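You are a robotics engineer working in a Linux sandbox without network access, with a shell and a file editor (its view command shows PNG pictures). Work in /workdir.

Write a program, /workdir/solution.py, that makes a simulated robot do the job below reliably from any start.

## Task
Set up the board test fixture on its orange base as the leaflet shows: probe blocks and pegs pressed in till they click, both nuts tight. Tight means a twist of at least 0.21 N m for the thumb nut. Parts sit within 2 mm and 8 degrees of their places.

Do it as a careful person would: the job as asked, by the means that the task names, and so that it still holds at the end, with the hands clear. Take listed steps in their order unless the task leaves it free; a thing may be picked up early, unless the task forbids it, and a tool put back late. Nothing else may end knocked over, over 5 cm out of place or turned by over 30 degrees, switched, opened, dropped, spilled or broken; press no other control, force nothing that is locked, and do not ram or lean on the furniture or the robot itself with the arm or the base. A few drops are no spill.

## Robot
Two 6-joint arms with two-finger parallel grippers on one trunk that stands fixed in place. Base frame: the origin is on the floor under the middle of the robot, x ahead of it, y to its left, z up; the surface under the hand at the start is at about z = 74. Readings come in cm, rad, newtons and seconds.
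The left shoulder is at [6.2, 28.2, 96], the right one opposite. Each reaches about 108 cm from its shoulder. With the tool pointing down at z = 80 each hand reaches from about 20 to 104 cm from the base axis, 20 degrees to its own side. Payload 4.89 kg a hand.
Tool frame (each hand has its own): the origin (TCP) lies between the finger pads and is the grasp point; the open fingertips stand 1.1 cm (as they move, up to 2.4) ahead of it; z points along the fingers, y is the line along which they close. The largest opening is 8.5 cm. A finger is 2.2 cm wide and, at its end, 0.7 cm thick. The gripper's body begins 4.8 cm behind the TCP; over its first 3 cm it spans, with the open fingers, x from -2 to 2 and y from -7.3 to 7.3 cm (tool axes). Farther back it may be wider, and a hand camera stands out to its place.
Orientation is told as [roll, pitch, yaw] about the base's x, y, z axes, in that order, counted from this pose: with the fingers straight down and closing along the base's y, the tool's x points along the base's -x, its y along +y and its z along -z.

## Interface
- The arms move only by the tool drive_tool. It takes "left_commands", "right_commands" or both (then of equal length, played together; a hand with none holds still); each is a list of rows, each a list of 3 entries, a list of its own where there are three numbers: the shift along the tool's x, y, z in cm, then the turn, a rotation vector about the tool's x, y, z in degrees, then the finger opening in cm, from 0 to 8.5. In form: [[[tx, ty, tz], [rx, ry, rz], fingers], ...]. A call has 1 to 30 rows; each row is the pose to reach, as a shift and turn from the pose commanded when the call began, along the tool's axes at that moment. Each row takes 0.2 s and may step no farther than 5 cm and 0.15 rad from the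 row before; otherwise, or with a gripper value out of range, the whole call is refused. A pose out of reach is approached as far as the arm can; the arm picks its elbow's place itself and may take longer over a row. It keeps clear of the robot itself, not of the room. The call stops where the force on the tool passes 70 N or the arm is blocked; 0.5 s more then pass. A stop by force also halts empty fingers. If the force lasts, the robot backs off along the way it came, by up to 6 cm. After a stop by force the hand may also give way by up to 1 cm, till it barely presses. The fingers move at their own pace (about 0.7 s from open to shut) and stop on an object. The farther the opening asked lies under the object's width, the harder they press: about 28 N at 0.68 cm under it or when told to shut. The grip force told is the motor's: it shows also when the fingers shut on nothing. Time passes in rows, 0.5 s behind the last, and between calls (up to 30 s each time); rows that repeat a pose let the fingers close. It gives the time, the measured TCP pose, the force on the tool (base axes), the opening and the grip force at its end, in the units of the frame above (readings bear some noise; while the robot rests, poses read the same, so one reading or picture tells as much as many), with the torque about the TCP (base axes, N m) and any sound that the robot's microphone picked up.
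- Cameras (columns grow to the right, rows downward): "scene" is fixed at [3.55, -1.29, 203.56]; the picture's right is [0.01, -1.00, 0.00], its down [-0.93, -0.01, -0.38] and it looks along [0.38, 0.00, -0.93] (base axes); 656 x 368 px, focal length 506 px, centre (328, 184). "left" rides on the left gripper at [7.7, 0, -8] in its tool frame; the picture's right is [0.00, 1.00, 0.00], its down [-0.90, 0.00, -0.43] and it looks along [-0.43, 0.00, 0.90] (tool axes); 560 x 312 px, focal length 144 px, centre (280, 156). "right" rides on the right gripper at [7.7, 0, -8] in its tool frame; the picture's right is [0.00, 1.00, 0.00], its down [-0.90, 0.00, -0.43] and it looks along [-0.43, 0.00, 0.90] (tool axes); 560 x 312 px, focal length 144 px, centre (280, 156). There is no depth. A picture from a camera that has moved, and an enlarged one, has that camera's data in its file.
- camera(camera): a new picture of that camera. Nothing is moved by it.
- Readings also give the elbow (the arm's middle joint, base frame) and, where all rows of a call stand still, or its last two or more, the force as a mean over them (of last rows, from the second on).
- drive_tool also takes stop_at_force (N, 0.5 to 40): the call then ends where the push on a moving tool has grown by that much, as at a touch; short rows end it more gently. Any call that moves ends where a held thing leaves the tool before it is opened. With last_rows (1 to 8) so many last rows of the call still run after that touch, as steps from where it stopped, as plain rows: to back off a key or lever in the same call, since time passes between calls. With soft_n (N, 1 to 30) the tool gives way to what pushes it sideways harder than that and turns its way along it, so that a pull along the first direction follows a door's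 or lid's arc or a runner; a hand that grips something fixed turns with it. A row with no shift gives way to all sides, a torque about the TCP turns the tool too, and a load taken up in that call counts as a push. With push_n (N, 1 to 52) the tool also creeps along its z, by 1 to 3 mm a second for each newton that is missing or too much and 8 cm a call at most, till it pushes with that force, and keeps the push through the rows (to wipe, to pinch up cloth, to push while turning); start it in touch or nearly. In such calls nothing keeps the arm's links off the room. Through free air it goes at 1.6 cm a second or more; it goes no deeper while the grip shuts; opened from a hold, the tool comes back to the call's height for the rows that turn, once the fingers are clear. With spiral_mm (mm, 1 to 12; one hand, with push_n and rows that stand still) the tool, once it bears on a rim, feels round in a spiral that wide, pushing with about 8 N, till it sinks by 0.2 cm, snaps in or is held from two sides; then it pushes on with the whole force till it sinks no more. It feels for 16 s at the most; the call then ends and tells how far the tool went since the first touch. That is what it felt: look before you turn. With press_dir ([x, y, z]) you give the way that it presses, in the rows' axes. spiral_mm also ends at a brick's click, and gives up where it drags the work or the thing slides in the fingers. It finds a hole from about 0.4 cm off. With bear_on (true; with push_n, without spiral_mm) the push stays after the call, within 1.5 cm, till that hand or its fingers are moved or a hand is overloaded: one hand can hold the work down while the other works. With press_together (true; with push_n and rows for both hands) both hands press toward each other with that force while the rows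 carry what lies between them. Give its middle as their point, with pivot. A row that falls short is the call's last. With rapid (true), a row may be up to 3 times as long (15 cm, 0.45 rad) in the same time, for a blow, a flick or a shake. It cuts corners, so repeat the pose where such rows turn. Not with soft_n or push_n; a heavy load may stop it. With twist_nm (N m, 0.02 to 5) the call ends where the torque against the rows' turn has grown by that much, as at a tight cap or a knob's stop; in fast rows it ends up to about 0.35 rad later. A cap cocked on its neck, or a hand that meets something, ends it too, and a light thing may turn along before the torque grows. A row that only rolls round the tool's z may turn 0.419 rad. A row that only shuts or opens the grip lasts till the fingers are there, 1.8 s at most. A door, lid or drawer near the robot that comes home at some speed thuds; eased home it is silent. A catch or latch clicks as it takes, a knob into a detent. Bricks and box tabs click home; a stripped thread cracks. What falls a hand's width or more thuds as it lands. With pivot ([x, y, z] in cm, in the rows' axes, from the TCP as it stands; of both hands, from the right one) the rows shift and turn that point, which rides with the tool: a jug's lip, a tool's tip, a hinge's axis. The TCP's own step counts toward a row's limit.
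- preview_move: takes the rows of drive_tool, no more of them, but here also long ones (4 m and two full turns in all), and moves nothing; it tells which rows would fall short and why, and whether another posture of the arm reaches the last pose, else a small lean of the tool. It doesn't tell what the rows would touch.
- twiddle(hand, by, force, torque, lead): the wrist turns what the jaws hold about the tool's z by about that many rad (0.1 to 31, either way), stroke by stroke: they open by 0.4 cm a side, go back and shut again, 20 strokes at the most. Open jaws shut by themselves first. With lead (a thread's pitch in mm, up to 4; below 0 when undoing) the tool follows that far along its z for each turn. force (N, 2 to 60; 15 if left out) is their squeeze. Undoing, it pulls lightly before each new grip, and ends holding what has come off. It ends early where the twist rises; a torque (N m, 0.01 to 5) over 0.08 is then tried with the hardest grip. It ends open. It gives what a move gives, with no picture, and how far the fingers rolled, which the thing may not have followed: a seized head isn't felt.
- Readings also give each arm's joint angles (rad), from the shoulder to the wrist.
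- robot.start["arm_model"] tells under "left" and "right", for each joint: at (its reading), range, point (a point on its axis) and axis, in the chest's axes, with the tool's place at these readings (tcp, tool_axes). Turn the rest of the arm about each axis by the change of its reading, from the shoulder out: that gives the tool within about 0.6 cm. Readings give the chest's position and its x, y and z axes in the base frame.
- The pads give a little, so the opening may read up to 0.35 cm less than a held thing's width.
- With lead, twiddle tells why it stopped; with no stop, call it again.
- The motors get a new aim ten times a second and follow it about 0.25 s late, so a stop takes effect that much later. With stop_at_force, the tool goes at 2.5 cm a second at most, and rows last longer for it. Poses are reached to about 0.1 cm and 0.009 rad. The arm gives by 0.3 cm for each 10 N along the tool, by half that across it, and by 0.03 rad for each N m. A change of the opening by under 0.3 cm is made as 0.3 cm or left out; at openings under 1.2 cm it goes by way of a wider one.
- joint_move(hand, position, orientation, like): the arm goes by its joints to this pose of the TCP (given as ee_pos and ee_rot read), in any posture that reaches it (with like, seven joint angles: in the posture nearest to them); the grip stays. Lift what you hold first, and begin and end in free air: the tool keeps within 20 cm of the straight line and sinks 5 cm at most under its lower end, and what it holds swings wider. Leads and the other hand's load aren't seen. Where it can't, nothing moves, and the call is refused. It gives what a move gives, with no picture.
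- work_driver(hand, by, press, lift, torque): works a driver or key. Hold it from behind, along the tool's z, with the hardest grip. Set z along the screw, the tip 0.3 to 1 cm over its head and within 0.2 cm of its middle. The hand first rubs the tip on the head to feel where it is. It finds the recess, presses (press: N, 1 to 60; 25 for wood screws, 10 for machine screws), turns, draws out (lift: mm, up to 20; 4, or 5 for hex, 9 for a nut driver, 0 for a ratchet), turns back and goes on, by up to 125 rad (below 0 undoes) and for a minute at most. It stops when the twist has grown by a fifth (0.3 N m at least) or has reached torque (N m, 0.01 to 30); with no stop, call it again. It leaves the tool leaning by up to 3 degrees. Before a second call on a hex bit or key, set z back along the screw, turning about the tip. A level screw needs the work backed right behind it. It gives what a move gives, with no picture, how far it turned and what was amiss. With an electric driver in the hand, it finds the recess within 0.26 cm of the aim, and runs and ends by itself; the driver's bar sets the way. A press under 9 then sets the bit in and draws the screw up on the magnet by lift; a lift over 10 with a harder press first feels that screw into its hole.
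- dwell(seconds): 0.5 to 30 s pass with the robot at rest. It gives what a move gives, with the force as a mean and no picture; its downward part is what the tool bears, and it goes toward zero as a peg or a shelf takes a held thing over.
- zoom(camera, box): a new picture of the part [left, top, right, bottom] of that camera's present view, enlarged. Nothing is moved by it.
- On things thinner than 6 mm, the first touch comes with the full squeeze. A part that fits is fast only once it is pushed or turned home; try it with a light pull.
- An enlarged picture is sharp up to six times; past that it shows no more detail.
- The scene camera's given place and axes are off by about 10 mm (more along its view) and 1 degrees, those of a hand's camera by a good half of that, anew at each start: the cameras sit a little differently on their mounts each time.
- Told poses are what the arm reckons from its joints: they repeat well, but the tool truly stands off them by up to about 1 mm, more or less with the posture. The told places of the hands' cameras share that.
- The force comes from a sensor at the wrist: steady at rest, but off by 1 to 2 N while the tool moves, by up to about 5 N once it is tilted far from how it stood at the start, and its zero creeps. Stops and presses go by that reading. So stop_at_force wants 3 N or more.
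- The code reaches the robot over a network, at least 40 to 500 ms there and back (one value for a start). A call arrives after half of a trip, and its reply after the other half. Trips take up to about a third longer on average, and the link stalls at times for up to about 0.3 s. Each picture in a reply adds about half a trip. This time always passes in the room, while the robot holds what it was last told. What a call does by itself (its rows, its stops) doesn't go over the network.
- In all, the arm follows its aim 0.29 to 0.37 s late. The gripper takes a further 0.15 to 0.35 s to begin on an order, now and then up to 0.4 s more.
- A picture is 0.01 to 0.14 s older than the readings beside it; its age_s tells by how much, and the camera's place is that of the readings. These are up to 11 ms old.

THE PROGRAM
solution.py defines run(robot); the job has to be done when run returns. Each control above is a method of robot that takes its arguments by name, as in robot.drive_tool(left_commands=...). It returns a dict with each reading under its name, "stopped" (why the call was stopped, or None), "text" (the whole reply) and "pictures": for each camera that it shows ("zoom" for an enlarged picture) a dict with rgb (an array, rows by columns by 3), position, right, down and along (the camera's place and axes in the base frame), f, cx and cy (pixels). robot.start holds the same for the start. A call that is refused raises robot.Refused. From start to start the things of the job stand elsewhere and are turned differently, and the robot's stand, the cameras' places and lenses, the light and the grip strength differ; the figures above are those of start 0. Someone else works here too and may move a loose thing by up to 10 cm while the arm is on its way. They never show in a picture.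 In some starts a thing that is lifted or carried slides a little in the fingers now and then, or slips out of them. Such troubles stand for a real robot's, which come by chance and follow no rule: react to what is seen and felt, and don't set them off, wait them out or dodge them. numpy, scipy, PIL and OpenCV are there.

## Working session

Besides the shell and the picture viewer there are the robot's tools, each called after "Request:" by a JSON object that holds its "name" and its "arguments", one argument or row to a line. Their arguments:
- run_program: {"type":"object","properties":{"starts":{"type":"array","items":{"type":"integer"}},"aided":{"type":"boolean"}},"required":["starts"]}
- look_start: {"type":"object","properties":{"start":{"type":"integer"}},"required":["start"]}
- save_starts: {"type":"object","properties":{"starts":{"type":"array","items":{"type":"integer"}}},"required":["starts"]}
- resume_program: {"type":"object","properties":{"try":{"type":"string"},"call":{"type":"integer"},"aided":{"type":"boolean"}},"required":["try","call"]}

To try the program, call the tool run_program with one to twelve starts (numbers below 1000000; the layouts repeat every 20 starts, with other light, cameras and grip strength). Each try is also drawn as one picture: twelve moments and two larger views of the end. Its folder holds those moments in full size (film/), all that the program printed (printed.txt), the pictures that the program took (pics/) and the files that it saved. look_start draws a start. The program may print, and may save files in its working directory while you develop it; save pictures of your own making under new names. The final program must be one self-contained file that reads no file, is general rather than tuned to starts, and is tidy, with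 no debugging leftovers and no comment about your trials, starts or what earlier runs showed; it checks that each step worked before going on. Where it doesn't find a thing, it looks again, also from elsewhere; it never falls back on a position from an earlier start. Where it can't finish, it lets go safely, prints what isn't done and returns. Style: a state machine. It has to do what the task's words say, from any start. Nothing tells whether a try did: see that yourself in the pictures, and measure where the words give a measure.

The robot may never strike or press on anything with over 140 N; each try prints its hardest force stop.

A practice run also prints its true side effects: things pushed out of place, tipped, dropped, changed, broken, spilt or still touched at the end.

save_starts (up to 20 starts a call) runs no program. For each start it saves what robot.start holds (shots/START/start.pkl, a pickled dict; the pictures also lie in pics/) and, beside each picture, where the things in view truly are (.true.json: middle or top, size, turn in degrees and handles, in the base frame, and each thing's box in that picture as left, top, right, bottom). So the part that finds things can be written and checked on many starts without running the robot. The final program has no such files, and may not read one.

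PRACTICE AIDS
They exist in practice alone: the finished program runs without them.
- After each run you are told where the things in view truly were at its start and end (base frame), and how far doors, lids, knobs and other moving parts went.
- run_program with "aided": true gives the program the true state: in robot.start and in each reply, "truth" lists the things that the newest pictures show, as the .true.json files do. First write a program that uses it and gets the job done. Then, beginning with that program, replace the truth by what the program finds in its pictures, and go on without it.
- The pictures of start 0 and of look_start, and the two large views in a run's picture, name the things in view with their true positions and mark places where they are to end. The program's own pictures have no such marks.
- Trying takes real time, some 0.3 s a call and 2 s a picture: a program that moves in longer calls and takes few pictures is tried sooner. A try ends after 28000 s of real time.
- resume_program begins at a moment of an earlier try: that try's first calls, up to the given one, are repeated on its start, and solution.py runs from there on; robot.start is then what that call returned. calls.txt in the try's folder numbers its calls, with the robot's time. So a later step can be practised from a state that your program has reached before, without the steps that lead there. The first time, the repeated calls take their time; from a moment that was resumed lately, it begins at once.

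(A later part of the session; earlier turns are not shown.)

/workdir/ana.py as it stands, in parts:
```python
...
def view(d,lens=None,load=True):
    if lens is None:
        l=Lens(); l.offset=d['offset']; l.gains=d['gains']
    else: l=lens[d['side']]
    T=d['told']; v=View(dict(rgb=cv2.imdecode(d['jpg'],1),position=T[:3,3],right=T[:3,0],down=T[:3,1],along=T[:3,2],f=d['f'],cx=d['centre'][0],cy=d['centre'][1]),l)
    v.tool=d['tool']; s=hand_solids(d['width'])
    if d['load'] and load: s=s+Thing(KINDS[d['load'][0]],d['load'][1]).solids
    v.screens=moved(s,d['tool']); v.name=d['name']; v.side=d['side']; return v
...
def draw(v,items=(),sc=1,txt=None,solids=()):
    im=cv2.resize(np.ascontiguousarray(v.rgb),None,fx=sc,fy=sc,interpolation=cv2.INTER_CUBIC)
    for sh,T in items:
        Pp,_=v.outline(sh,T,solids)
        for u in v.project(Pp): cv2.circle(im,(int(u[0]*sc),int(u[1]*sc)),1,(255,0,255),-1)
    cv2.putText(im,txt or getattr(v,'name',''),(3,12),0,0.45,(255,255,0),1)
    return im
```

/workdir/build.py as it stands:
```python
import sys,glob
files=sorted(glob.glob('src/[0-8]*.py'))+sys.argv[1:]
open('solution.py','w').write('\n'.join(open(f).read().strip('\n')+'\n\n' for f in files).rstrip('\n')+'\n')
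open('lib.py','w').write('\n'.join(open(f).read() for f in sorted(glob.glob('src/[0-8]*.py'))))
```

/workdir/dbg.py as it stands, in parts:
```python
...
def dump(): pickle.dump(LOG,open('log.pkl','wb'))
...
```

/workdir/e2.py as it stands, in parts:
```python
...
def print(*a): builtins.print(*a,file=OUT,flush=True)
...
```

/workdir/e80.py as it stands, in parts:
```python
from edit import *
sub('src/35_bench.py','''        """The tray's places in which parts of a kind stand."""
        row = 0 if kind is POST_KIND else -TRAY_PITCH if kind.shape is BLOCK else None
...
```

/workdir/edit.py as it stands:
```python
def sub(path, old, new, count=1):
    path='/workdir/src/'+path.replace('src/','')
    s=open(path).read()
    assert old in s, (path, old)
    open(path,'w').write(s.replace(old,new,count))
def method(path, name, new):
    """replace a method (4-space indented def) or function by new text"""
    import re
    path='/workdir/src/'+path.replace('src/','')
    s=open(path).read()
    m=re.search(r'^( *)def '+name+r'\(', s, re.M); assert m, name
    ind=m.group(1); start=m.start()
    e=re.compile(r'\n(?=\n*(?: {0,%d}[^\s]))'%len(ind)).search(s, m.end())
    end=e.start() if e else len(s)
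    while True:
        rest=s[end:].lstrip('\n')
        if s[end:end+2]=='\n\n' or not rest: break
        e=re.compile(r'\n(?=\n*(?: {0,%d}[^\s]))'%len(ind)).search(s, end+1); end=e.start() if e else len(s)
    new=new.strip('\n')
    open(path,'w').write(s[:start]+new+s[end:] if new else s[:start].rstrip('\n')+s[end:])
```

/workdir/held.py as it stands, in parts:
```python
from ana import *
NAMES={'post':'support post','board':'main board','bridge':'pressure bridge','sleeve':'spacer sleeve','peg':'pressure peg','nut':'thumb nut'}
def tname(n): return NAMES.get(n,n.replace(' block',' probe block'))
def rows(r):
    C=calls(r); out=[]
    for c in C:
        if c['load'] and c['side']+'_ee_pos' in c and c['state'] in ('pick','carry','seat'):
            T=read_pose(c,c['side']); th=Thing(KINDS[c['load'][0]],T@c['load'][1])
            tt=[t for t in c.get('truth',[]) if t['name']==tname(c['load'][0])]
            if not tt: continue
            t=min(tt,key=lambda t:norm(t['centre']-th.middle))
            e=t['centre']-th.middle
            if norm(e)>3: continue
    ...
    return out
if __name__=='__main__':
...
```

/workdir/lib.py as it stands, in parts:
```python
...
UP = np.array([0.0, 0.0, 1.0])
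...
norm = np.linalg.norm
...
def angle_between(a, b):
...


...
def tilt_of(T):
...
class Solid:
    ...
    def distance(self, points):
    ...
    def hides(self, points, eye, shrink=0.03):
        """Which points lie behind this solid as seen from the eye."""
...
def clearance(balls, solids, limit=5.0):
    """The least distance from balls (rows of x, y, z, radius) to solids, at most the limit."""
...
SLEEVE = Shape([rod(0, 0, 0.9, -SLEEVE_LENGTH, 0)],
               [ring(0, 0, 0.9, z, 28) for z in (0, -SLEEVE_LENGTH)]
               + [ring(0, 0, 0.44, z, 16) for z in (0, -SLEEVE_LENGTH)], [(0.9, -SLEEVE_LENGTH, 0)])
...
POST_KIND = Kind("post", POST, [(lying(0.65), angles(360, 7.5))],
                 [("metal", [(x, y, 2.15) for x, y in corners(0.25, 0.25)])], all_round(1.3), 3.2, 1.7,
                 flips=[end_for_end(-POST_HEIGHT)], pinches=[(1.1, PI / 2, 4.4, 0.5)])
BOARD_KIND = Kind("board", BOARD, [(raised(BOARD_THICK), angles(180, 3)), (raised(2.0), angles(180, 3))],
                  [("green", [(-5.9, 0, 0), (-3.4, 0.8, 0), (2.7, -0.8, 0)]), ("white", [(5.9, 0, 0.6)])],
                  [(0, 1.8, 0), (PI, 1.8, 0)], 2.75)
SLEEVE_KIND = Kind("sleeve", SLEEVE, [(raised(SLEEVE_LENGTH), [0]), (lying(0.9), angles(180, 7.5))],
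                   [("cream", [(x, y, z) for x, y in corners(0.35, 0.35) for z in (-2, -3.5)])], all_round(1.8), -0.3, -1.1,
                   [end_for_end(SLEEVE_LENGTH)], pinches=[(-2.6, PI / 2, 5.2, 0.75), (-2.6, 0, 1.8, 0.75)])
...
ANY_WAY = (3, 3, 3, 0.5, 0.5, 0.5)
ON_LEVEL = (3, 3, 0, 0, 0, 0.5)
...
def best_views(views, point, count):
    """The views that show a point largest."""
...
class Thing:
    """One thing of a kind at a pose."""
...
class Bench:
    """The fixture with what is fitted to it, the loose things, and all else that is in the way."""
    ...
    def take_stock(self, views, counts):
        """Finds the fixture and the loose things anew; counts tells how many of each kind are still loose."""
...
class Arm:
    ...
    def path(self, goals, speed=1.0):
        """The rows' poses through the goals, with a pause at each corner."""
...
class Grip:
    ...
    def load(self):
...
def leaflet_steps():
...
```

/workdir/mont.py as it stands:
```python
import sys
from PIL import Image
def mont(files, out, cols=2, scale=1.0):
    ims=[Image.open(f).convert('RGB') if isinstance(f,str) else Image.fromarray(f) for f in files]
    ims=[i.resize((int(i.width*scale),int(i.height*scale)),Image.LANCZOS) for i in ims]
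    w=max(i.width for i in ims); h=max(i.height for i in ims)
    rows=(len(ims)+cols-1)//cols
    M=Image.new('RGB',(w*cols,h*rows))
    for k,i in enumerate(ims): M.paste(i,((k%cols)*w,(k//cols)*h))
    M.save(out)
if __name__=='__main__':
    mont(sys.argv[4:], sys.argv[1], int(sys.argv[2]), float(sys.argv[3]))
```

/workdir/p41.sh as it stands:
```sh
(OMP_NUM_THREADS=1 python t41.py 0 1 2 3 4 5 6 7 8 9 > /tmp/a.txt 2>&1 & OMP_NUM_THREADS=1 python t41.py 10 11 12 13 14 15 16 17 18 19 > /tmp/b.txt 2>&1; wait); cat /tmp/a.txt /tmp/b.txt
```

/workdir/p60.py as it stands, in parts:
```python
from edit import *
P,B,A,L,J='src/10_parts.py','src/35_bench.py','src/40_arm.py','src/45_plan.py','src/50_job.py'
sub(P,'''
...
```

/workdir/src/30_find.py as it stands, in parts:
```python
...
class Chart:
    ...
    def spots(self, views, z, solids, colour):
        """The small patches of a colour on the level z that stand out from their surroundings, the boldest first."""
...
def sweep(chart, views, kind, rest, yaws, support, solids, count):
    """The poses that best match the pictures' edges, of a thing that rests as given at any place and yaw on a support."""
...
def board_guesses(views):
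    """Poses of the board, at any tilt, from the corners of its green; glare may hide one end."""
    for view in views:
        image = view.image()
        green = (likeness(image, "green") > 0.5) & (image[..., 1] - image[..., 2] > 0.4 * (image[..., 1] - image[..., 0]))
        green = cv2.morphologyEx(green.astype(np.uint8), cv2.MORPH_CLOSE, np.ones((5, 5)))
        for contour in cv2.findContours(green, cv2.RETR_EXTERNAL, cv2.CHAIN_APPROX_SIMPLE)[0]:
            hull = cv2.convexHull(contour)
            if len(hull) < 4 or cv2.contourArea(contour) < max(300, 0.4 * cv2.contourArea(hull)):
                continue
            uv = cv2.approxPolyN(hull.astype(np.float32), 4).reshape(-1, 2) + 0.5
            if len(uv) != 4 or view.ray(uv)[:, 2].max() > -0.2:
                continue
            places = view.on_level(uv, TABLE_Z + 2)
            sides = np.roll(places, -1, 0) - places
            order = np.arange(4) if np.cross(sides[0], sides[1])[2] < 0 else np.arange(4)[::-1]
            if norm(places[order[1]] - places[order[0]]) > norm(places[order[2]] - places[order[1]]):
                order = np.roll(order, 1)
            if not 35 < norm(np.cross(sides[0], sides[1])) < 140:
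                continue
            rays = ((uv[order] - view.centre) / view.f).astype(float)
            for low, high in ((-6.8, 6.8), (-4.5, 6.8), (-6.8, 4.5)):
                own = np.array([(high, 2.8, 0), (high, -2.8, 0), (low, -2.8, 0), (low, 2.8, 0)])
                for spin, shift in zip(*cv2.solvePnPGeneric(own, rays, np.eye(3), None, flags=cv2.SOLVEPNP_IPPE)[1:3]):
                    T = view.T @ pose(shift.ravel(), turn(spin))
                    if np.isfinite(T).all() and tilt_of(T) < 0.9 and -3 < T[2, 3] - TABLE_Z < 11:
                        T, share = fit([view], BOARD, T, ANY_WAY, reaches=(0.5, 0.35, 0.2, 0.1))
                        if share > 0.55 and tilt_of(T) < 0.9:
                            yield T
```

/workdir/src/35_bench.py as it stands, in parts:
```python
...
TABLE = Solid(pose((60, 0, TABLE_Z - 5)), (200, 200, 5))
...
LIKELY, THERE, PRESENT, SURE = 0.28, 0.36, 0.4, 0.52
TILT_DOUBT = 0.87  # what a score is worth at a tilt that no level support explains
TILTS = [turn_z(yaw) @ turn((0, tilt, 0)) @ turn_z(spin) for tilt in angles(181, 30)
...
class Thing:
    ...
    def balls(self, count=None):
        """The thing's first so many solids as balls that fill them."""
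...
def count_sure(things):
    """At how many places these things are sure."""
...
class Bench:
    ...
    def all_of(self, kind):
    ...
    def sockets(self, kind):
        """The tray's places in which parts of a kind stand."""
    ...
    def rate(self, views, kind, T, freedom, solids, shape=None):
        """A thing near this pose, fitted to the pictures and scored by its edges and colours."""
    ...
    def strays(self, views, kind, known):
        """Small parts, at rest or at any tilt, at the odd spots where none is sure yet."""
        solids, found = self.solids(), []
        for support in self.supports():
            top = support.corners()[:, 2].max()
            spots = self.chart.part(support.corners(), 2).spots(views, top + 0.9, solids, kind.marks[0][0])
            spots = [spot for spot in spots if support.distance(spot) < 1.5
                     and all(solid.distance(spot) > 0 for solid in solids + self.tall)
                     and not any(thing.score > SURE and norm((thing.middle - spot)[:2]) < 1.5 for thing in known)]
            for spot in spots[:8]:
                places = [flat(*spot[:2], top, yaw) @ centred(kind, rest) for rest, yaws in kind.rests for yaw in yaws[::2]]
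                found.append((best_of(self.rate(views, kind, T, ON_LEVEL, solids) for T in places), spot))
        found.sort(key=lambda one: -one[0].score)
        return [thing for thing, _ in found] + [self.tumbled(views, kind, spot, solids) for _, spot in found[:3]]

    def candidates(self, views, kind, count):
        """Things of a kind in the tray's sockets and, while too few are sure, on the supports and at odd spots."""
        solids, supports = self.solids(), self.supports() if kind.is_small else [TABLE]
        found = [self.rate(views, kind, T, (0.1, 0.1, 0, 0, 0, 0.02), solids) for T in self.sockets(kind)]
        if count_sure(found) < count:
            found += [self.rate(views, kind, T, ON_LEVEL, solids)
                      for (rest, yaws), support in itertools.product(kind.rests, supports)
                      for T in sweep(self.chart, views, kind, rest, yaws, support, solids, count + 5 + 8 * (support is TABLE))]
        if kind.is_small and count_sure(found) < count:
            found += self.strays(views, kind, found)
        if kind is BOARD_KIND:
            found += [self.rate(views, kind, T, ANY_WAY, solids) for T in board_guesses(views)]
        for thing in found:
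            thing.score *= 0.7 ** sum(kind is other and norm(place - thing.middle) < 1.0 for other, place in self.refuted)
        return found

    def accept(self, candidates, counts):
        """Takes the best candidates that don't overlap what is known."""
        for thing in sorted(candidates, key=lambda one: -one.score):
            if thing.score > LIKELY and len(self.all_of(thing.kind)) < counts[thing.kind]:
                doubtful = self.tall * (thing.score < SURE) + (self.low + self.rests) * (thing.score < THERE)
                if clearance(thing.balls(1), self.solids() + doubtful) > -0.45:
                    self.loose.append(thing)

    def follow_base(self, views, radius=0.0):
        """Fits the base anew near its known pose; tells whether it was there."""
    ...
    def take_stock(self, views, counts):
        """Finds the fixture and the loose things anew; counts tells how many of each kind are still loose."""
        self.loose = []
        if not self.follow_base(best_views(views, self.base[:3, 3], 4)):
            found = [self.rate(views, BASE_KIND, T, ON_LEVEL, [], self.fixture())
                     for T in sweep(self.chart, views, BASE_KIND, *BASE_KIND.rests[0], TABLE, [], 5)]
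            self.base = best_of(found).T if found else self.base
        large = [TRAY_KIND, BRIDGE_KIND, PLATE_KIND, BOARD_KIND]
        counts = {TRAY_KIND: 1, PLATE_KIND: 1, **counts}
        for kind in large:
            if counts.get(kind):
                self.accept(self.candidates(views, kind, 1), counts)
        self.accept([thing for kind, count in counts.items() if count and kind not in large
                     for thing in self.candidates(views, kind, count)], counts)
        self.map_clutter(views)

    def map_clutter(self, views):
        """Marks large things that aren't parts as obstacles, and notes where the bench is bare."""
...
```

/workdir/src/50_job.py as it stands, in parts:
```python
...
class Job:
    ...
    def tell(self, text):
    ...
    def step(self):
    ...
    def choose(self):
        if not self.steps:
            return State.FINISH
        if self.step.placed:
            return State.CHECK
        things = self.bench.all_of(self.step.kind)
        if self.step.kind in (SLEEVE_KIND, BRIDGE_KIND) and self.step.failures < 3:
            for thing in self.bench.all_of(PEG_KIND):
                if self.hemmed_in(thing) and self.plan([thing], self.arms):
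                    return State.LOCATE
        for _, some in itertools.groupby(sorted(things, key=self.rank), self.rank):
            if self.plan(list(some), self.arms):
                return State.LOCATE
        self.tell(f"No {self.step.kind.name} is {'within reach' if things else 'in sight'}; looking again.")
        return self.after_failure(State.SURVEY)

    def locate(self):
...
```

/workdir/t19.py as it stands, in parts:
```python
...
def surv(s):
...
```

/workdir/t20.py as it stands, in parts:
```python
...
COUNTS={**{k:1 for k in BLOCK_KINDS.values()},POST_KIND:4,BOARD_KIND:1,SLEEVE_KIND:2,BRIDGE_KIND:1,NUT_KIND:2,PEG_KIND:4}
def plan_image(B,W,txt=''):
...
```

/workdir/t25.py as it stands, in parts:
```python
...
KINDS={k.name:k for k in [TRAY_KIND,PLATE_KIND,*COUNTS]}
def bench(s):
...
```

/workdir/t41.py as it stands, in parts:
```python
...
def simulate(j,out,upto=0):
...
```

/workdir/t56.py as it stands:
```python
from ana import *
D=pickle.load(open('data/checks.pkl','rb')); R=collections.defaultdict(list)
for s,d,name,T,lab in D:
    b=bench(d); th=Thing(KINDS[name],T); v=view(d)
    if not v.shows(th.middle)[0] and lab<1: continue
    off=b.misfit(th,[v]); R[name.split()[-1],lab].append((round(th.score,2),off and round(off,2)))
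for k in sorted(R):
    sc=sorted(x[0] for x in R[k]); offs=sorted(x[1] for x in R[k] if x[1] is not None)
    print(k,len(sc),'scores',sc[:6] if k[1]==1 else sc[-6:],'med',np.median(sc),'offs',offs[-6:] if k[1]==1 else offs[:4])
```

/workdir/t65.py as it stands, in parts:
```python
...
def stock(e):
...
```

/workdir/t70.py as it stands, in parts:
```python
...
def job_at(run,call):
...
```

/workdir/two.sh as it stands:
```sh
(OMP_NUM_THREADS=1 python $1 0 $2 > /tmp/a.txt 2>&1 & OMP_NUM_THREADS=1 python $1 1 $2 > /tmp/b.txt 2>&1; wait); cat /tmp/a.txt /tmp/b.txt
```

View /workdir/v/a.png

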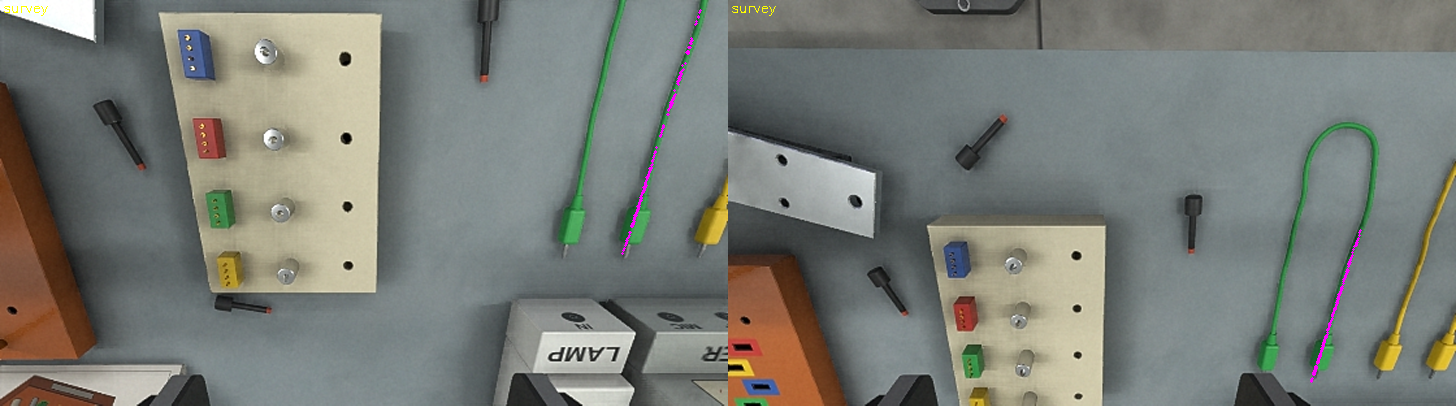

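```bash
cd /workdir; cat > e81.py <<'E'
from edit import *
sub('src/30_find.py','''                        if share > 0.55 and tilt_of(T) < 0.9:
''','''                        if share > 0.55 and tilt_of(T) < 0.9 and angle_between(view.eye - T[:3, 3], T[:3, 2]) < 1.2:
''')
method('src/35_bench.py','candidates','''    def candidates(self, views, kind, count):
        """Things of a kind in the tray's sockets and, while too few are sure, on the supports and at odd spots."""
        solids, supports = self.solids(), self.supports() if kind.is_small else [TABLE]
        found = self.weighed(self.rate(views, kind, T, (0.1, 0.1, 0, 0, 0, 0.02), solids) for T in self.sockets(kind))
        if count_sure(found) < count:
            found += self.weighed(self.rate(views, kind, T, ON_LEVEL, solids)
                                  for (rest, yaws), support in itertools.product(kind.rests, supports)
                                  for T in sweep(self.chart, views, kind, rest, yaws, support, solids,
                                                 count + 5 + 8 * (support is TABLE)))
        if kind.is_small and count_sure(found) < count:
            found += self.weighed(self.strays(views, kind, found))
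        if kind is BOARD_KIND:
            found += self.weighed(self.rate(views, kind, T, ANY_WAY, solids) for T in board_guesses(views))
        return found

    def weighed(self, things):
        """The things that have room where they seem to be, with less of a score where they have been refuted."""
        solids, kept = self.solids(), []
        for thing in things:
            thing.score *= 0.7 ** sum(thing.kind is kind and norm(place - thing.middle) < 1.0 for kind, place in self.refuted)
            doubtful = self.tall * (thing.kind.is_small or thing.score < SURE) + (self.low + self.rests) * (thing.score < THERE)
            if thing.score > LIKELY and clearance(thing.balls(1), solids + doubtful) > -OVERLAP:
                kept.append(thing)
        return kept
''')
method('src/35_bench.py','accept','''    def accept(self, candidates, counts):
        """Takes the best candidates that don't overlap each other."""
        for thing in sorted(candidates, key=lambda one: -one.score):
            if len(self.all_of(thing.kind)) < counts[thing.kind] and clearance(thing.balls(1), self.solids()) > -OVERLAP:
                self.loose.append(thing)
''')
sub('src/35_bench.py','''TILT_DOUBT =''','''OVERLAP = 0.45  # how far a fitted pose may reach into its neighbour
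TILT_DOUBT =''')
sub('src/35_bench.py','''                self.accept(self.candidates(views, kind, 1), counts)
''','''                self.accept(self.candidates(views, kind, 1), counts)
        self.map_clutter(views)
''')
sub('src/50_job.py','''        self.tell(f"No {self.step.kind.name} is {'within reach' if things else 'in sight'}; looking again.")
''','''        self.tell(f"No {self.step.kind.name} is {'within reach' if things else 'in sight'}; looking again.")
        self.bench.refuted += [(thing.kind, thing.middle) for thing in things if self.step.failures]
''')
E
python e81.py; python build.py;  (OMP_NUM_THREADS=1 python t20.py 0 1 2 3 4 5 6 7 8 9 > /tmp/a.txt 2>&1 & OMP_NUM_THREADS=1 python t20.py 10 11 12 13 14 15 16 17 18 19 > /tmp/b.txt 2>&1; wait); cat /tmp/a.txt /tmp/b.txt
```

```text
0 20s tra 87/55 pla 57/00 red 76/00 yel 77/00 blu 80/00 gre 74/00 pos 69,69,67,65/00 boa 84/29 sle 81,80/44 bri 92/41 nut 86,84/47 peg 73,72,72,71/00
1 20s tra 82/52 pla 62/00 red 74/00 yel 75/00 blu 77/00 gre 73/00 pos 67,67,67,65/00 boa 82/40 sle 77,72/49 bri 86/38 nut 82,74/43 peg 74,70,62,59/30
2 20s tra 81/54 pla 63/00 red 75/00 yel 79/00 blu 79/00 gre 79/00 pos 62,60,60,60/00 boa 83/35 sle 83,77/48 bri 88/42 nut 82,82/45 peg 75,72,70,69/31
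3 18s tra 84/51 pla 59/28 red 75/00 yel 75/00 blu 79/00 gre 76/00 pos 64,63,63,58/00 boa 85/38 sle 85,83/38 bri 93/49 nut 85,85/42 peg 71,69,67,67/31
4 18s tra 80/49 pla 60/00 red 70/00 yel 71/00 blu 73/00 gre 73/00 pos 66,66,60,60/00 boa 83/42 sle 85,80/56 bri 91/42 nut 86,82/42 peg 70,70,69,68/00
5 18s tra 87/57 pla 64/00 red 80/00 yel 74/00 blu 76/00 gre 74/00 pos 69,68,65,64/00 boa 84/37 sle 77,74/47 bri 90/45 nut 83,77/50 peg 73,72,71,61/37
6 19s tra 89/56 pla 60/00 red 76/00 yel 77/00 blu 79/00 gre 76/00 pos 68,67,67,66/00 boa 84/34 sle 81,76/36 bri 78/38 nut 83,61/46 peg 76,70,64,62/32
7 31s tra 83/52 pla 61/43 red 74/00 yel 77/00 blu 78/00 gre 73/00 pos 67,65,64,64/00 boa 85/29 sle 81,67/49 bri 78/36 nut 81,78/46 peg 74,73,70,48/00
8 17s tra 89/49 pla 62/00 red 74/00 yel 78/00 blu 80/00 gre 76/00 pos 69,68,67,63/00 boa 82/30 sle 77,75/54 bri 85/42 nut 79,77/47 peg 73,72,66,66/29
9 18s tra 89/57 pla 58/28 red 74/00 yel 71/00 blu 70/00 gre 75/00 pos 65,65,61,58/00 boa 85/35 sle 78,77/38 bri 90/41 nut 84,83/42 peg 69,69,68,67/00
10 20s tra 89/58 pla 48/00 red 78/00 yel 76/00 blu 77/00 gre 79/00 pos 70,68,67,67/00 boa 80/31 sle 77,75/34 bri 91/42 nut 80,80/46 peg 75,74,69,65/00
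11 19s tra 86/55 pla 61/00 red 79/00 yel 79/00 blu 81/00 gre 75/00 pos 69,69,69,65/00 boa 81/30 sle 84,77/44 bri 94/52 nut 87,84/46 peg 75,74,72,70/29
12 20s tra 85/50 pla 53/00 red 74/00 yel 77/00 blu 77/00 gre 76/00 pos 71,70,66,64/00 boa 85/34 sle 81,79/36 bri 90/43 nut 83,83/46 peg 71,70,70,68/31
13 18s tra 88/59 pla 63/00 red 76/00 yel 77/00 blu 79/00 gre 74/00 pos 64,64,63,62/00 boa 76/28 sle 83,82/39 bri 92/43 nut 87,85/43 peg 73,72,71,70/00
14 19s tra 84/54 pla 64/00 red 74/00 yel 74/00 blu 72/00 gre 76/00 pos 67,66,65,64/00 boa 85/32 sle 84,79/39 bri 88/40 nut 83,80/47 peg 73,72,72,67/29
15 18s tra 78/50 pla 65/30 red 79/00 yel 75/00 blu 76/00 gre 77/00 pos 69,66,64,63/00 boa 83/00 sle 82,78/44 bri 93/42 nut 83,80/44 peg 72,72,71,68/43
16 18s tra 82/51 pla 47/00 red 78/00 yel 71/00 blu 74/00 gre 77/00 pos 66,65,65,64/00 boa 83/39 sle 77,67/41 bri 90/43 nut 80,80/43 peg 70,69,68,68/28
17 18s tra 86/58 pla 61/33 red 77/00 yel 78/00 blu 76/00 gre 81/00 pos 71,67,67,65/00 boa 78/36 sle 72,70/44 bri 67/45 nut 81,78/45 peg 75,74,73,73/28
18 19s tra 83/54 pla 62/33 red 77/00 yel 76/00 blu 77/00 gre 75/00 pos 69,68,64,63/00 boa 83/41 sle 84,79/38 bri 88/40 nut 85,83/47 peg 75,74,74,72/29
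19 18s tra 81/53 pla 55/00 red 80/00 yel 76/00 blu 74/00 gre 77/00 pos 69,66,66,64/00 boa 78/43 sle 76,55/54!MISS bri 89/42 nut 80,77/47 peg 73,72,72,70/00
```

```bash
cd /workdir; OMP_NUM_THREADS=1 python - <<'E'
import sys; sys.argv=['x']
from t20 import *
import ana
np.set_printoptions(precision=2,suppress=True)
W,b=surv(19); B=Bench(b); B.take_stock(W,COUNTS)
im=plan_image(B,W,'19')
t=B.all_of(SLEEVE_KIND)[1]; print(t.middle)
V=best_views(W,t.middle,4); print(len(V))
mont([im]+[ana.draw(v,[(SLEEVE,t.T)],sc=1.3) for v in V[:3]],'v/a.png',2,1.0)
E
```

```text
[ 87.7  -25.19  74.9 ]
3
```

View /workdir/v/a.png

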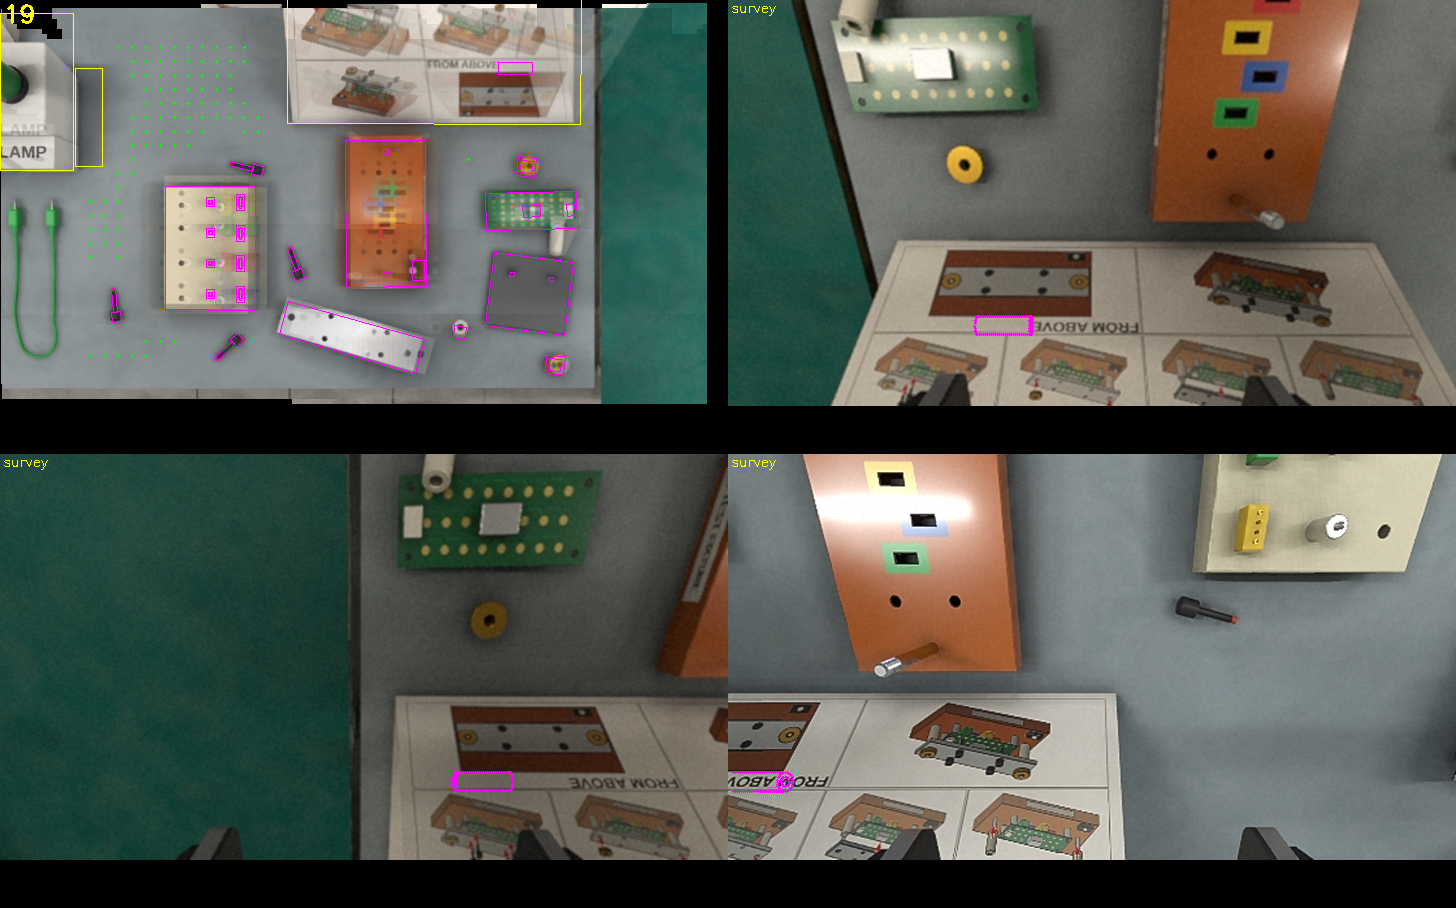

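```bash
cd /workdir; cat > e82.py <<'E'
from edit import *
method('src/35_bench.py','weighed','''    def weighed(self, things):
        """The things that have room where they seem to be, with less of a score where they have been refuted."""
        solids, kept = self.solids(), []
        for thing in things:
            middle = thing.middle
            thing.score *= 0.7 ** sum(thing.kind is kind and norm(place - middle) < 1.0 for kind, place in self.refuted)
            covered = self.under_clutter(middle) and (thing.kind.is_small or thing.score < SURE)
            doubtful = (self.low + self.rests) * (thing.score < THERE)
            if thing.score > LIKELY and not covered and clearance(thing.balls(1), solids + doubtful) > -OVERLAP:
                kept.append(thing)
        return kept

    def under_clutter(self, point):
        return any(solid.hides(point[None], point + 50 * UP)[0] for solid in self.tall)
''')
sub('src/35_bench.py','''                     and all(solid.distance(spot) > 0 for solid in solids + self.tall)
''','''                     and all(solid.distance(spot) > 0 for solid in solids) and not self.under_clutter(spot)
''')
E
python e82.py; python build.py;  (OMP_NUM_THREADS=1 python t20.py 4 8 7 > /tmp/a.txt 2>&1 & OMP_NUM_THREADS=1 python t20.py 19 13 16 > /tmp/b.txt 2>&1; wait); cat /tmp/a.txt /tmp/b.txt; cat t65.py; OMP_NUM_THREADS=1 python t56.py
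```

```text
4 19s tra 80/49 pla 60/00 red 70/00 yel 71/00 blu 73/00 gre 73/00 pos 66,66,60,60/00 boa 83/42 sle 85,80/56 bri 91/42 nut 86,82/42 peg 70,70,69,68/00
8 18s tra 89/49 pla 62/00 red 74/00 yel 78/00 blu 80/00 gre 76/00 pos 69,68,67,63/00 boa 82/30 sle 77,75/34 bri 85/42 nut 79,77/47 peg 73,72,66,66/29
7 31s tra 83/52 pla 61/43 red 74/00 yel 77/00 blu 78/00 gre 73/00 pos 67,65,64,64/00 boa 85/29 sle 81,67/34 bri 78/36 nut 81,78/46 peg 74,73,70,48/00
19 19s tra 81/53 pla 55/00 red 80/00 yel 76/00 blu 74/00 gre 77/00 pos 69,66,66,64/00 boa 78/43 sle 76,54/00 bri 89/42 nut 80,77/47 peg 73,72,72,70/00
13 18s tra 88/59 pla 63/00 red 76/00 yel 77/00 blu 79/00 gre 74/00 pos 64,64,63,62/00 boa 76/28 sle 83,82/38 bri 92/43 nut 87,85/43 peg 73,72,71,70/00
16 18s tra 82/51 pla 47/00 red 78/00 yel 71/00 blu 74/00 gre 77/00 pos 66,65,65,64/00 boa 83/39 sle 77,67/41 bri 90/43 nut 80,80/43 peg 70,69,68,68/28
from ana import *
from held import tname
import time
D=pickle.load(open('data/drops.pkl','rb'))
COUNTS=collections.Counter(s.kind for s in leaflet_steps())
def stock(e):
    V=[view(d) for d in e['views']]; b=bench(e['views'][0]); kind=KINDS[e['kind']]
    counts=COUNTS-collections.Counter(t.kind for t in b.fitted)
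    b.loose=[t for t in b.loose if t.kind in (TRAY_KIND,PLATE_KIND,BRIDGE_KIND,BOARD_KIND)]
    return V,b,kind,counts
if __name__=='__main__':
  D=[e for e in D if len(sys.argv)<3 or any(k in e['kind'] or k==e['run'] for k in sys.argv[2].split(','))]
  sel=D[int(sys.argv[1])::2] if sys.argv[1] in '01' else [e for e in D if f"{e['run']}:{e['n']}" in sys.argv[1:]]
  for e in sel:
    V,b,kind,counts=stock(e); t0=time.time()
    b.map_clutter(V); c=b.candidates(V,kind,counts[kind]); b.accept(c,counts)
    tr=[t for t in e['truth'] if t['name']==tname(kind.name) and not any(norm(carry(b.base,f.middle)-t['centre'])<.5 for f in b.fitted)]
    out=[]
    for th in b.all_of(kind):
        t=min(tr,key=lambda t:norm(t['centre']-th.middle)) if tr else None
        ok=t is not None and norm(t['centre']-th.middle)<1.5
        if ok: tr=[x for x in tr if x is not t]
        out.append(f"{th.score:.2f}"+(f"(e{norm(t['centre']-th.middle):.1f} t{np.degrees(tilt_of(th.T)):.0f}/{t['tilt']})" if ok else f"?{th.middle.round(0)}"))
    rej=[t for t in c if not any(norm(o.middle-t.middle)<1.5 for o in b.all_of(kind))]; rej=max(rej,key=lambda t:t.score) if rej else None
    print(e['run'],e['n'],kind.name,'%.0fs'%(time.time()-t0),' '.join(out),'MISSED' if tr else '',[t['centre'] for t in tr] or '',rej and f"next {rej.score:.2f} {rej.middle.round(0)}",flush=True)
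('block', -1) 44 scores [0.25, 0.25, 0.28, 0.29, 0.32, 0.34] med 0.19 offs []
('block', 0) 34 scores [0.2, 0.23, 0.24, 0.25, 0.26, 0.36] med 0.165 offs []
('block', 1) 46 scores [0.44, 0.56, 0.57, 0.58, 0.59, 0.62] med 0.725 offs [0.14, 0.14, 0.16, 0.17, 0.24, 0.25]
('board', -1) 11 scores [0.03, 0.03, 0.03, 0.03, 0.03, 0.04] med 0.03 offs []
('board', 1) 12 scores [0.55, 0.55, 0.57, 0.69, 0.69, 0.7] med 0.705 offs [0.09, 0.09, 0.11, 0.11, 0.19, 0.21]
('bridge', -1) 11 scores [0.05, 0.05, 0.06, 0.08, 0.09, 0.17] med 0.05 offs []
('bridge', 1) 11 scores [0.71, 0.71, 0.73, 0.77, 0.77, 0.81] med 0.81 offs [0.1, 0.11, 0.11, 0.12, 0.12, 0.18]
('nut', -1) 11 scores [0.0, 0.0, 0.0, 0.0, 0.0, 0.01] med 0.0 offs []
('nut', 1) 25 scores [0.64, 0.66, 0.66, 0.67, 0.68, 0.68] med 0.71 offs [0.15, 0.16, 0.2, 0.2, 0.23, 0.25]
('peg', -1) 43 scores [0.09, 0.21, 0.23, 0.4, 0.42, 0.69] med 0.04 offs [0.1, 0.7]
('peg', 0) 21 scores [0.03, 0.04, 0.05, 0.05, 0.05, 0.08] med 0.02 offs []
('peg', 1) 53 scores [0.61, 0.67, 0.69, 0.69, 0.7, 0.72] med 0.77 offs [1.39, 1.42, 1.42, 1.43, 1.46, 1.47]
('post', -1) 44 scores [0.0, 0.0, 0.0, 0.0, 0.07, 0.27] med 0.0 offs []
('post', 0) 22 scores [0.08, 0.08, 0.19, 0.19, 0.2, 0.23] med 0.0 offs []
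('post', 1) 44 scores [0.54, 0.56, 0.56, 0.56, 0.57, 0.58] med 0.74 offs [0.14, 0.14, 0.15, 0.15, 0.15, 0.18]
('sleeve', -1) 17 scores [0.0, 0.0, 0.0, 0.0, 0.01, 0.03] med 0.0 offs []
('sleeve', 1) 25 scores [0.64, 0.64, 0.68, 0.68, 0.69, 0.69] med 0.76 offs [0.16, 0.18, 0.2, 0.2, 0.23, 0.26]
```

```bash
cd /workdir; bash two.sh t65.py | cut -c1-200
```

```text
23_40 119 blue block 15s 0.48(e0.1 t65/30)   None
23_41 140 blue block 6s 0.69(e0.1 t90/90)   None
23_41 301 post 20s 0.58(e0.1 t0/0) 0.55(e0.3 t90/90) 0.38?[ 47. -32.  75.] MISSED [[57.8, 7.9, 74.7]] next 0.33 [53. -8. 77.]
23_43 58 red block 6s 0.71(e0.1 t0/0)   next 0.33 [65. -7. 79.]
23_43 204 green block 5s 0.66(e0.1 t90/90)   next 0.36 [60. 43. 76.]
23_43 472 nut 9s 0.85?[ 38. -33.  75.] 0.72?[ 70. -11.  78.]   next 0.34 [67. -8. 81.]
23_43 642 peg 5s 0.71?[63. 10. 75.] 0.71(e0.0 t83/83) 0.65(e0.1 t83/83) 0.57(e0.1 t83/83)   next 0.32 [61. -8. 78.]
23_43 801 peg 5s 0.73(e0.1 t83/83) 0.72(e0.0 t83/83)   next 0.33 [ 88. -37.  75.]
23_44 118 green block 6s 0.65(e0.1 t90/90)   next 0.38 [71. 50. 75.]
23_44 275 post 4s 0.73(e0.1 t90/90) 0.65(e0.1 t0/0) 0.60(e0.1 t0/0)   next 0.43 [ 50. -26.  75.]
23_45 58 red block 5s 0.67(e0.1 t90/90)   None
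23_45 312 blue block 6s 0.67(e0.1 t90/90)   next 0.39 [64.  6. 78.]
23_45 541 post 24s 0.68(e0.1 t90/90) 0.60(e0.4 t90/90)   None
23_46 171 blue block 7s 0.71(e0.1 t90/90)   None
23_46 398 post 4s 0.67(e0.2 t0/0) 0.66(e0.2 t0/0) 0.57(e0.2 t90/90)   next 0.35 [ 56. -16.  77.]
23_49 79 yellow block 7s 0.75(e0.1 t0/0)   next 0.39 [32. -4. 75.]
23_49 270 post 25s 0.57(e0.1 t90/90)   None
23_54 59 red block 6s 0.62(e0.1 t90/90)   next 0.33 [64.  1. 78.]
23_54 361 post 4s 0.71(e0.2 t0/0) 0.65(e0.1 t0/0) 0.55(e0.2 t90/90)   next 0.33 [50.  7. 77.]
23_55 289 green block 5s 0.69(e0.1 t90/90)   next 0.44 [85. 58. 76.]
23_55 615 nut 9s 0.74?[61.  4. 78.]   next 0.51 [67. 16. 75.]
23_55 799 peg 6s 0.75(e0.0 t83/83) 0.73(e0.1 t83/83)   next 0.29 [ 96. -32.  75.]
23_57 117 green block 17s 0.62(e0.1 t38/38)   next 0.37 [55. 53. 76.]
23_59 173 green block 7s 0.68(e0.1 t90/90)   next 0.36 [65. 43. 76.]
23_41 79 yellow block 1s 0.75(e0.1 t0/0)   None
23_41 242 post 4s 0.67(e0.1 t0/0) 0.66(e0.1 t0/0) 0.64(e0.1 t0/0) 0.59(e0.1 t90/90)   next 0.45 [56. 12. 77.]
23_41 383 post 20s 0.71(e0.1 t90/90) 0.39?[56. -8. 77.] MISSED [[57.8, 7.9, 74.7]] next 0.37 [53. 12. 77.]
23_43 143 blue block 6s 0.66(e0.1 t0/0)   None
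23_43 384 sleeve 6s 0.87(e0.0 t0/0)   next 0.40 [58. 25. 79.]
23_43 580 nut 8s 0.74?[68. -7. 84.]   next 0.35 [67. -9. 81.]
23_43 719 peg 6s 0.74(e0.0 t83/83) 0.72(e0.1 t83/83) 0.62(e0.1 t83/83)   next 0.35 [62. -8. 78.]
23_43 882 peg 5s 0.69(e0.1 t83/83)   next 0.31 [58. -9. 80.]
23_44 219 post 1s 0.71(e0.1 t0/0) 0.67(e0.1 t0/0) 0.66(e0.1 t0/0) 0.65(e0.2 t0/0)   None
23_44 336 post 28s 0.62(e0.3 t90/90) 0.39?[53.  9. 77.] MISSED [[76.0, 13.4, 78.7]] next 0.37 [ 51. -11.  77.]
23_45 257 yellow block 1s 0.78(e0.0 t0/0)   None
23_45 468 post 20s 0.71(e0.1 t0/0) 0.69(e0.1 t0/0) 0.65(e0.1 t0/0) 0.45(e0.4 t90/90)   next 0.41 [54. 14. 77.]
23_46 59 red block 6s 0.63(e0.1 t90/90)   next 0.31 [69. -4. 78.]
23_46 337 post 1s 0.68(e0.2 t0/0) 0.65(e0.2 t0/0) 0.62(e0.2 t0/0) 0.57(e0.2 t0/0)   None
23_46 462 post 24s 0.67(e0.2 t90/90) 0.53(e0.4 t90/90)   next 0.31 [ 53. -15.  77.]
23_49 188 post 5s 0.63(e0.1 t0/0) 0.63(e0.1 t0/0) 0.61(e0.1 t90/90) 0.61(e0.1 t0/0)   next 0.32 [37. 14. 77.]
23_51 101 blue block 26s 0.68(e0.1 t90/90)   next 0.46 [54.  7. 78.]
23_54 194 blue block 6s 0.67(e0.1 t90/90)   next 0.28 [64. -3. 78.]
23_55 78 yellow block 6s 0.67(e0.1 t90/90)   next 0.40 [42. -5. 75.]
23_55 538 nut 9s 0.81?[ 40. -25.  75.] 0.76?[43. -1. 75.]   next 0.40 [67. 16. 75.]
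23_55 721 peg 5s 0.73?[46. 37. 75.] 0.73(e0.0 t83/83) 0.70(e0.1 t83/83)   next 0.31 [69.  0. 80.]
23_55 867 peg 6s 0.67(e0.1 t83/83)   None
23_59 58 red block 6s 0.72(e0.1 t90/90)   None
22_39 58 red block 6s 0.77(e0.1 t0/0)   None
```

```bash
cd /workdir; cat t70.py; cat hook_drop.py; cat summ.sh drops.sh story.sh
```

```text
from ana import *
def job_at(run,call):
    f=folder(run); S=pickle.load(open(f+'/snap.pkl','rb')); k=max(n for n in S if n<=call); s=S[k]
    class F: start=pickle.load(open(f+'/start.pkl','rb'))
    j=Job(F); j.tell=print
    for a,(off,g),(aim,op) in zip(j.arms,s['lens'],s['aims']): a.lens.offset,a.lens.gains=off,g; a.T=a.aim=aim; a.opening=a.width=op
    b=j.bench=Bench(pose((*(s['chart']+(36,48)),77.2))); b.base=s['base']
    b.fitted=[Thing(KINDS[n],T) for n,T in s['fitted']]; b.loose=[Thing(KINDS[n],T,sc) for n,T,sc in s['loose']]
    b.tall,b.low=([Solid(T,h) for T,h in s['clutter'] if (h[2]>LOW_CLUTTER)==q] for q in (True,False)); b.free_spots=s['free']; b.rests=[Solid(T,h) for T,h in s.get('rests',[])]
    j.steps=j.steps[len(j.steps)-s['steps']:]; return j
import random
MOST_STATES, MOST_MISHAPS = 1200, 200
THREAD = 0.0
NOW["limit"] = (2000, 2800)
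rng = random.Random(os.getcwd() + str(time.time()))
DROP = dict(call=None, done=set(), row=None)
def _tighten(self):
    if self.arm.load: self.let_go()
    self.step.tight = True
    return State.CHECK
Job.tighten = _tighten
_carry, _drive, _rows = Job.carry, Arm.drive, Arm.rows
def _c(self):
    k = len(self.steps)
    if k not in DROP['done'] and self.seat_aim.final and rng.random() < DROP_SHARE.get(self.step.kind.name.split()[-1], 0):
        DROP['call'] = 0 if rng.random() < 0.7 else 1
    if self.seat_aim.final: DROP['done'].add(k)
    try: return _carry(self)
    finally: DROP['call'] = None
def _d(self, poses, opening=None, **o):
    if DROP['call'] is not None and self.load:
        if DROP['call'] == 0:
            DROP['call'] = None
            k = rng.randrange(len(poses) // 4, len(poses))
            poses = (poses + [poses[-1]] * 3)[:k + 3][:30]
            DROP['row'] = min(k, len(poses) - 3)
            _drive(self, poses); DROP['row'] = None
            say(f"$$ DROP {self.load.kind.name} near {self.T[:3,3]}")
            self.grip(0)
            raise Trouble('dropped on purpose')
        DROP['call'] -= 1
    return _drive(self, poses, opening, **o)
def _r(self, poses, opening):
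    rows = _rows(self, poses, opening)
    if DROP['row'] is not None:
        for r in rows[DROP['row']:]: r[2] = min(8.5, self.width + 2.0)
    return rows
Job.carry, Arm.drive, Arm.rows = _c, _d, _r
def _af(self, state):
    self.step.failures += 1
    if self.step.failures > 5 and not self.arm.load and (self.step.clicks or self.step.kind is NUT_KIND):
        say(f"$$ GAVE UP {self.step.kind.name}")
        self.steps.pop(0)
        return State.CHOOSE
    return state
Job.after_failure = _af
for d in runs/$1_*; do echo "##### $d"; grep -E '^(!!|END|Traceback|== (survey|recover|finish))|Error' $d/log.txt | cut -c1-170 | head -${2:-14}; done
for d in runs/$1_*; do echo "##### $d"; grep -E '^(!!|\$\$|END|Traceback)|Error' $d/log.txt | grep -v "dropped on purpose" | sed 's/; looking again.//; s/ *the commanded pose is now the measured one//; s/the held thing left the tool/LEFT/' | cut -c1-130 | uniq -c | sed 's/^ *1 //; s/^ *//' | head -${2:-40}; done
# story.sh RUN_START from_call to_call : decisions only
awk -v a=$2 -v b=$3 '/^ +#[0-9]+ /{n=substr($1,2)+0} n>=a && n<=b' runs/0${1%_*}_start${1#*_}/log.txt | grep -E "^(!!|\\$\\$|    (plan|refit|misfit)|        ${4:-post})|spiral|stopped|drive_tool 1  .* g=[1-9]" | grep -v "on purpose" | sed 's/the left tool went since the first touch//; s/the right tool went since the first touch//; s/ tilt 90.0//; s/ Mz=[-0-9.]*//; s/{[^}]*}//; s/  */ /g' | cut -c1-150 | uniq
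```

```bash
cd /workdir; cat > t76.py <<'E'
from t70 import *
from t41 import simulate
import time
cases=[('23_45',313),('23_54',195),('23_45',199),('23_57',118),('23_40',120),('23_51',102),('23_44',276),('23_46',463),('23_43',581),('23_45',542),('23_49',271),('23_41',141)]
for run,call in cases[int(sys.argv[1])::2]:
    j=job_at(run,call); out=[]; t0=time.time(); n=len(j.steps); k=j.step.kind
    print(run,call,k.name,[(t.middle.round(1).tolist(),round(np.degrees(tilt_of(t.T))),round(t.score,2)) for t in j.bench.all_of(k)],end=' ')
    j.tell=lambda t:None
    try: simulate(j,out,n-(1 if k is not POST_KIND else sum(s.kind is k for s in j.steps)))
    except IndexError: pass
    print('%.0fs'%(time.time()-t0),' '.join(out),flush=True)
E
bash two.sh t76.py; bash p41.sh | grep -E "bold|FAIL"
```

```text
23_45 313 blue block [([54.4, 22.5, 78.7], 0, 0.78)] 0s 
23_45 199 red block [([43.9, 11.5, 74.6], 90, 1.0)] 2s redR45:0.60>relay
23_40 120 blue block [([53.8, 16.0, 78.7], 0, 0.75)] 0s 
23_44 276 post [([74.3, 19.7, 79.0], 0, 0.68), ([69.9, 21.0, 79.0], 0, 0.66), ([78.8, 18.5, 79.0], 0, 0.65)] 1s 
23_43 581 nut [([69.6, -11.0, 77.9], 0, 0.72)] 0s (bold) nutR0:-0.09
23_49 271 post [([43.7, 23.3, 79.0], 0, 0.57), ([25.9, -26.2, 76.2], 0, 0.38)] 0s (bold) post:FAIL
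23_54 195 blue block [([49.1, 15.2, 78.7], 0, 0.77)] 0s 
23_57 118 green block [([50.5, 24.0, 78.7], 0, 0.75)] 0s 
23_51 102 blue block [([43.8, 26.1, 78.7], 0, 0.76)] 0s 
23_46 463 post [([72.7, 15.5, 79.0], 0, 0.66), ([92.5, 15.8, 74.6], 90, 0.55)] 0s (bold) post:FAIL
23_45 542 post [([58.9, 27.1, 79.0], 0, 0.68), ([92.9, 53.1, 74.6], 90, 0.5)] 0s (bold) post:FAIL
23_41 141 blue block [([58.1, 21.3, 78.7], 0, 0.74)] 0s 
7 17s (bold) pegR223/5.0:0.49>EARLY pegL45 pegL60 pegL105>relay pegL45 pegL203/0.6:0.46>relay pegR45
12 11s (bold) nutR0:0.24 nutR0:0.24 pegR45 pegL60 pegL60 pegL135:0.57>relay pegL30
```

```bash
cd /workdir; cat > t76.py <<'E'
from t70 import *
from t41 import simulate
from t65 import D, stock
import time,os
D=[e for e in D if len(sys.argv)<3 or any(k in e['kind'] or k==e['run'] or k==f"{e['run']}:{e['n']}" for k in sys.argv[2].split(','))]
for e in D[int(sys.argv[1])::2]:
    run,call=e['run'],e['n']
    j=job_at(run,call); out=[]; t0=time.time()
    V,b,kind,counts=stock(e); fn=f'data/stock_{run}_{call}.pkl'; b.rests=j.bench.rests
    if os.path.exists(fn):
        l,b.base,b.tall,b.low,b.free_spots=pickle.load(open(fn,'rb')); b.loose=[Thing(KINDS[n],T,s) for n,T,s in l]
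    else:
        b.take_stock(V,counts); pickle.dump(([(t.kind.name,t.T,t.score) for t in b.loose],b.base,b.tall,b.low,b.free_spots),open(fn,'wb'))
    j.bench=b; j.steps=leaflet_steps()[len(b.fitted):]; n=len(j.steps); k=j.step.kind; t0=time.time()
    print(run,call,k.name,[(t.middle.round(0).tolist(),round(np.degrees(tilt_of(t.T))),round(t.score,2)) for t in j.bench.all_of(k) if t.T[2,3]<77.8 or tilt_of(t.T)>.1],end=' ')
    j.tell=lambda t:None
    try: simulate(j,out,n-sum(s.kind is k for s in j.steps))
    except IndexError: pass
    print('%.0fs'%(time.time()-t0),' '.join(out).replace(':0.60',''),flush=True)
E
timeout 570 bash two.sh t76.py block,post,nut
```

```text
(no output)
```

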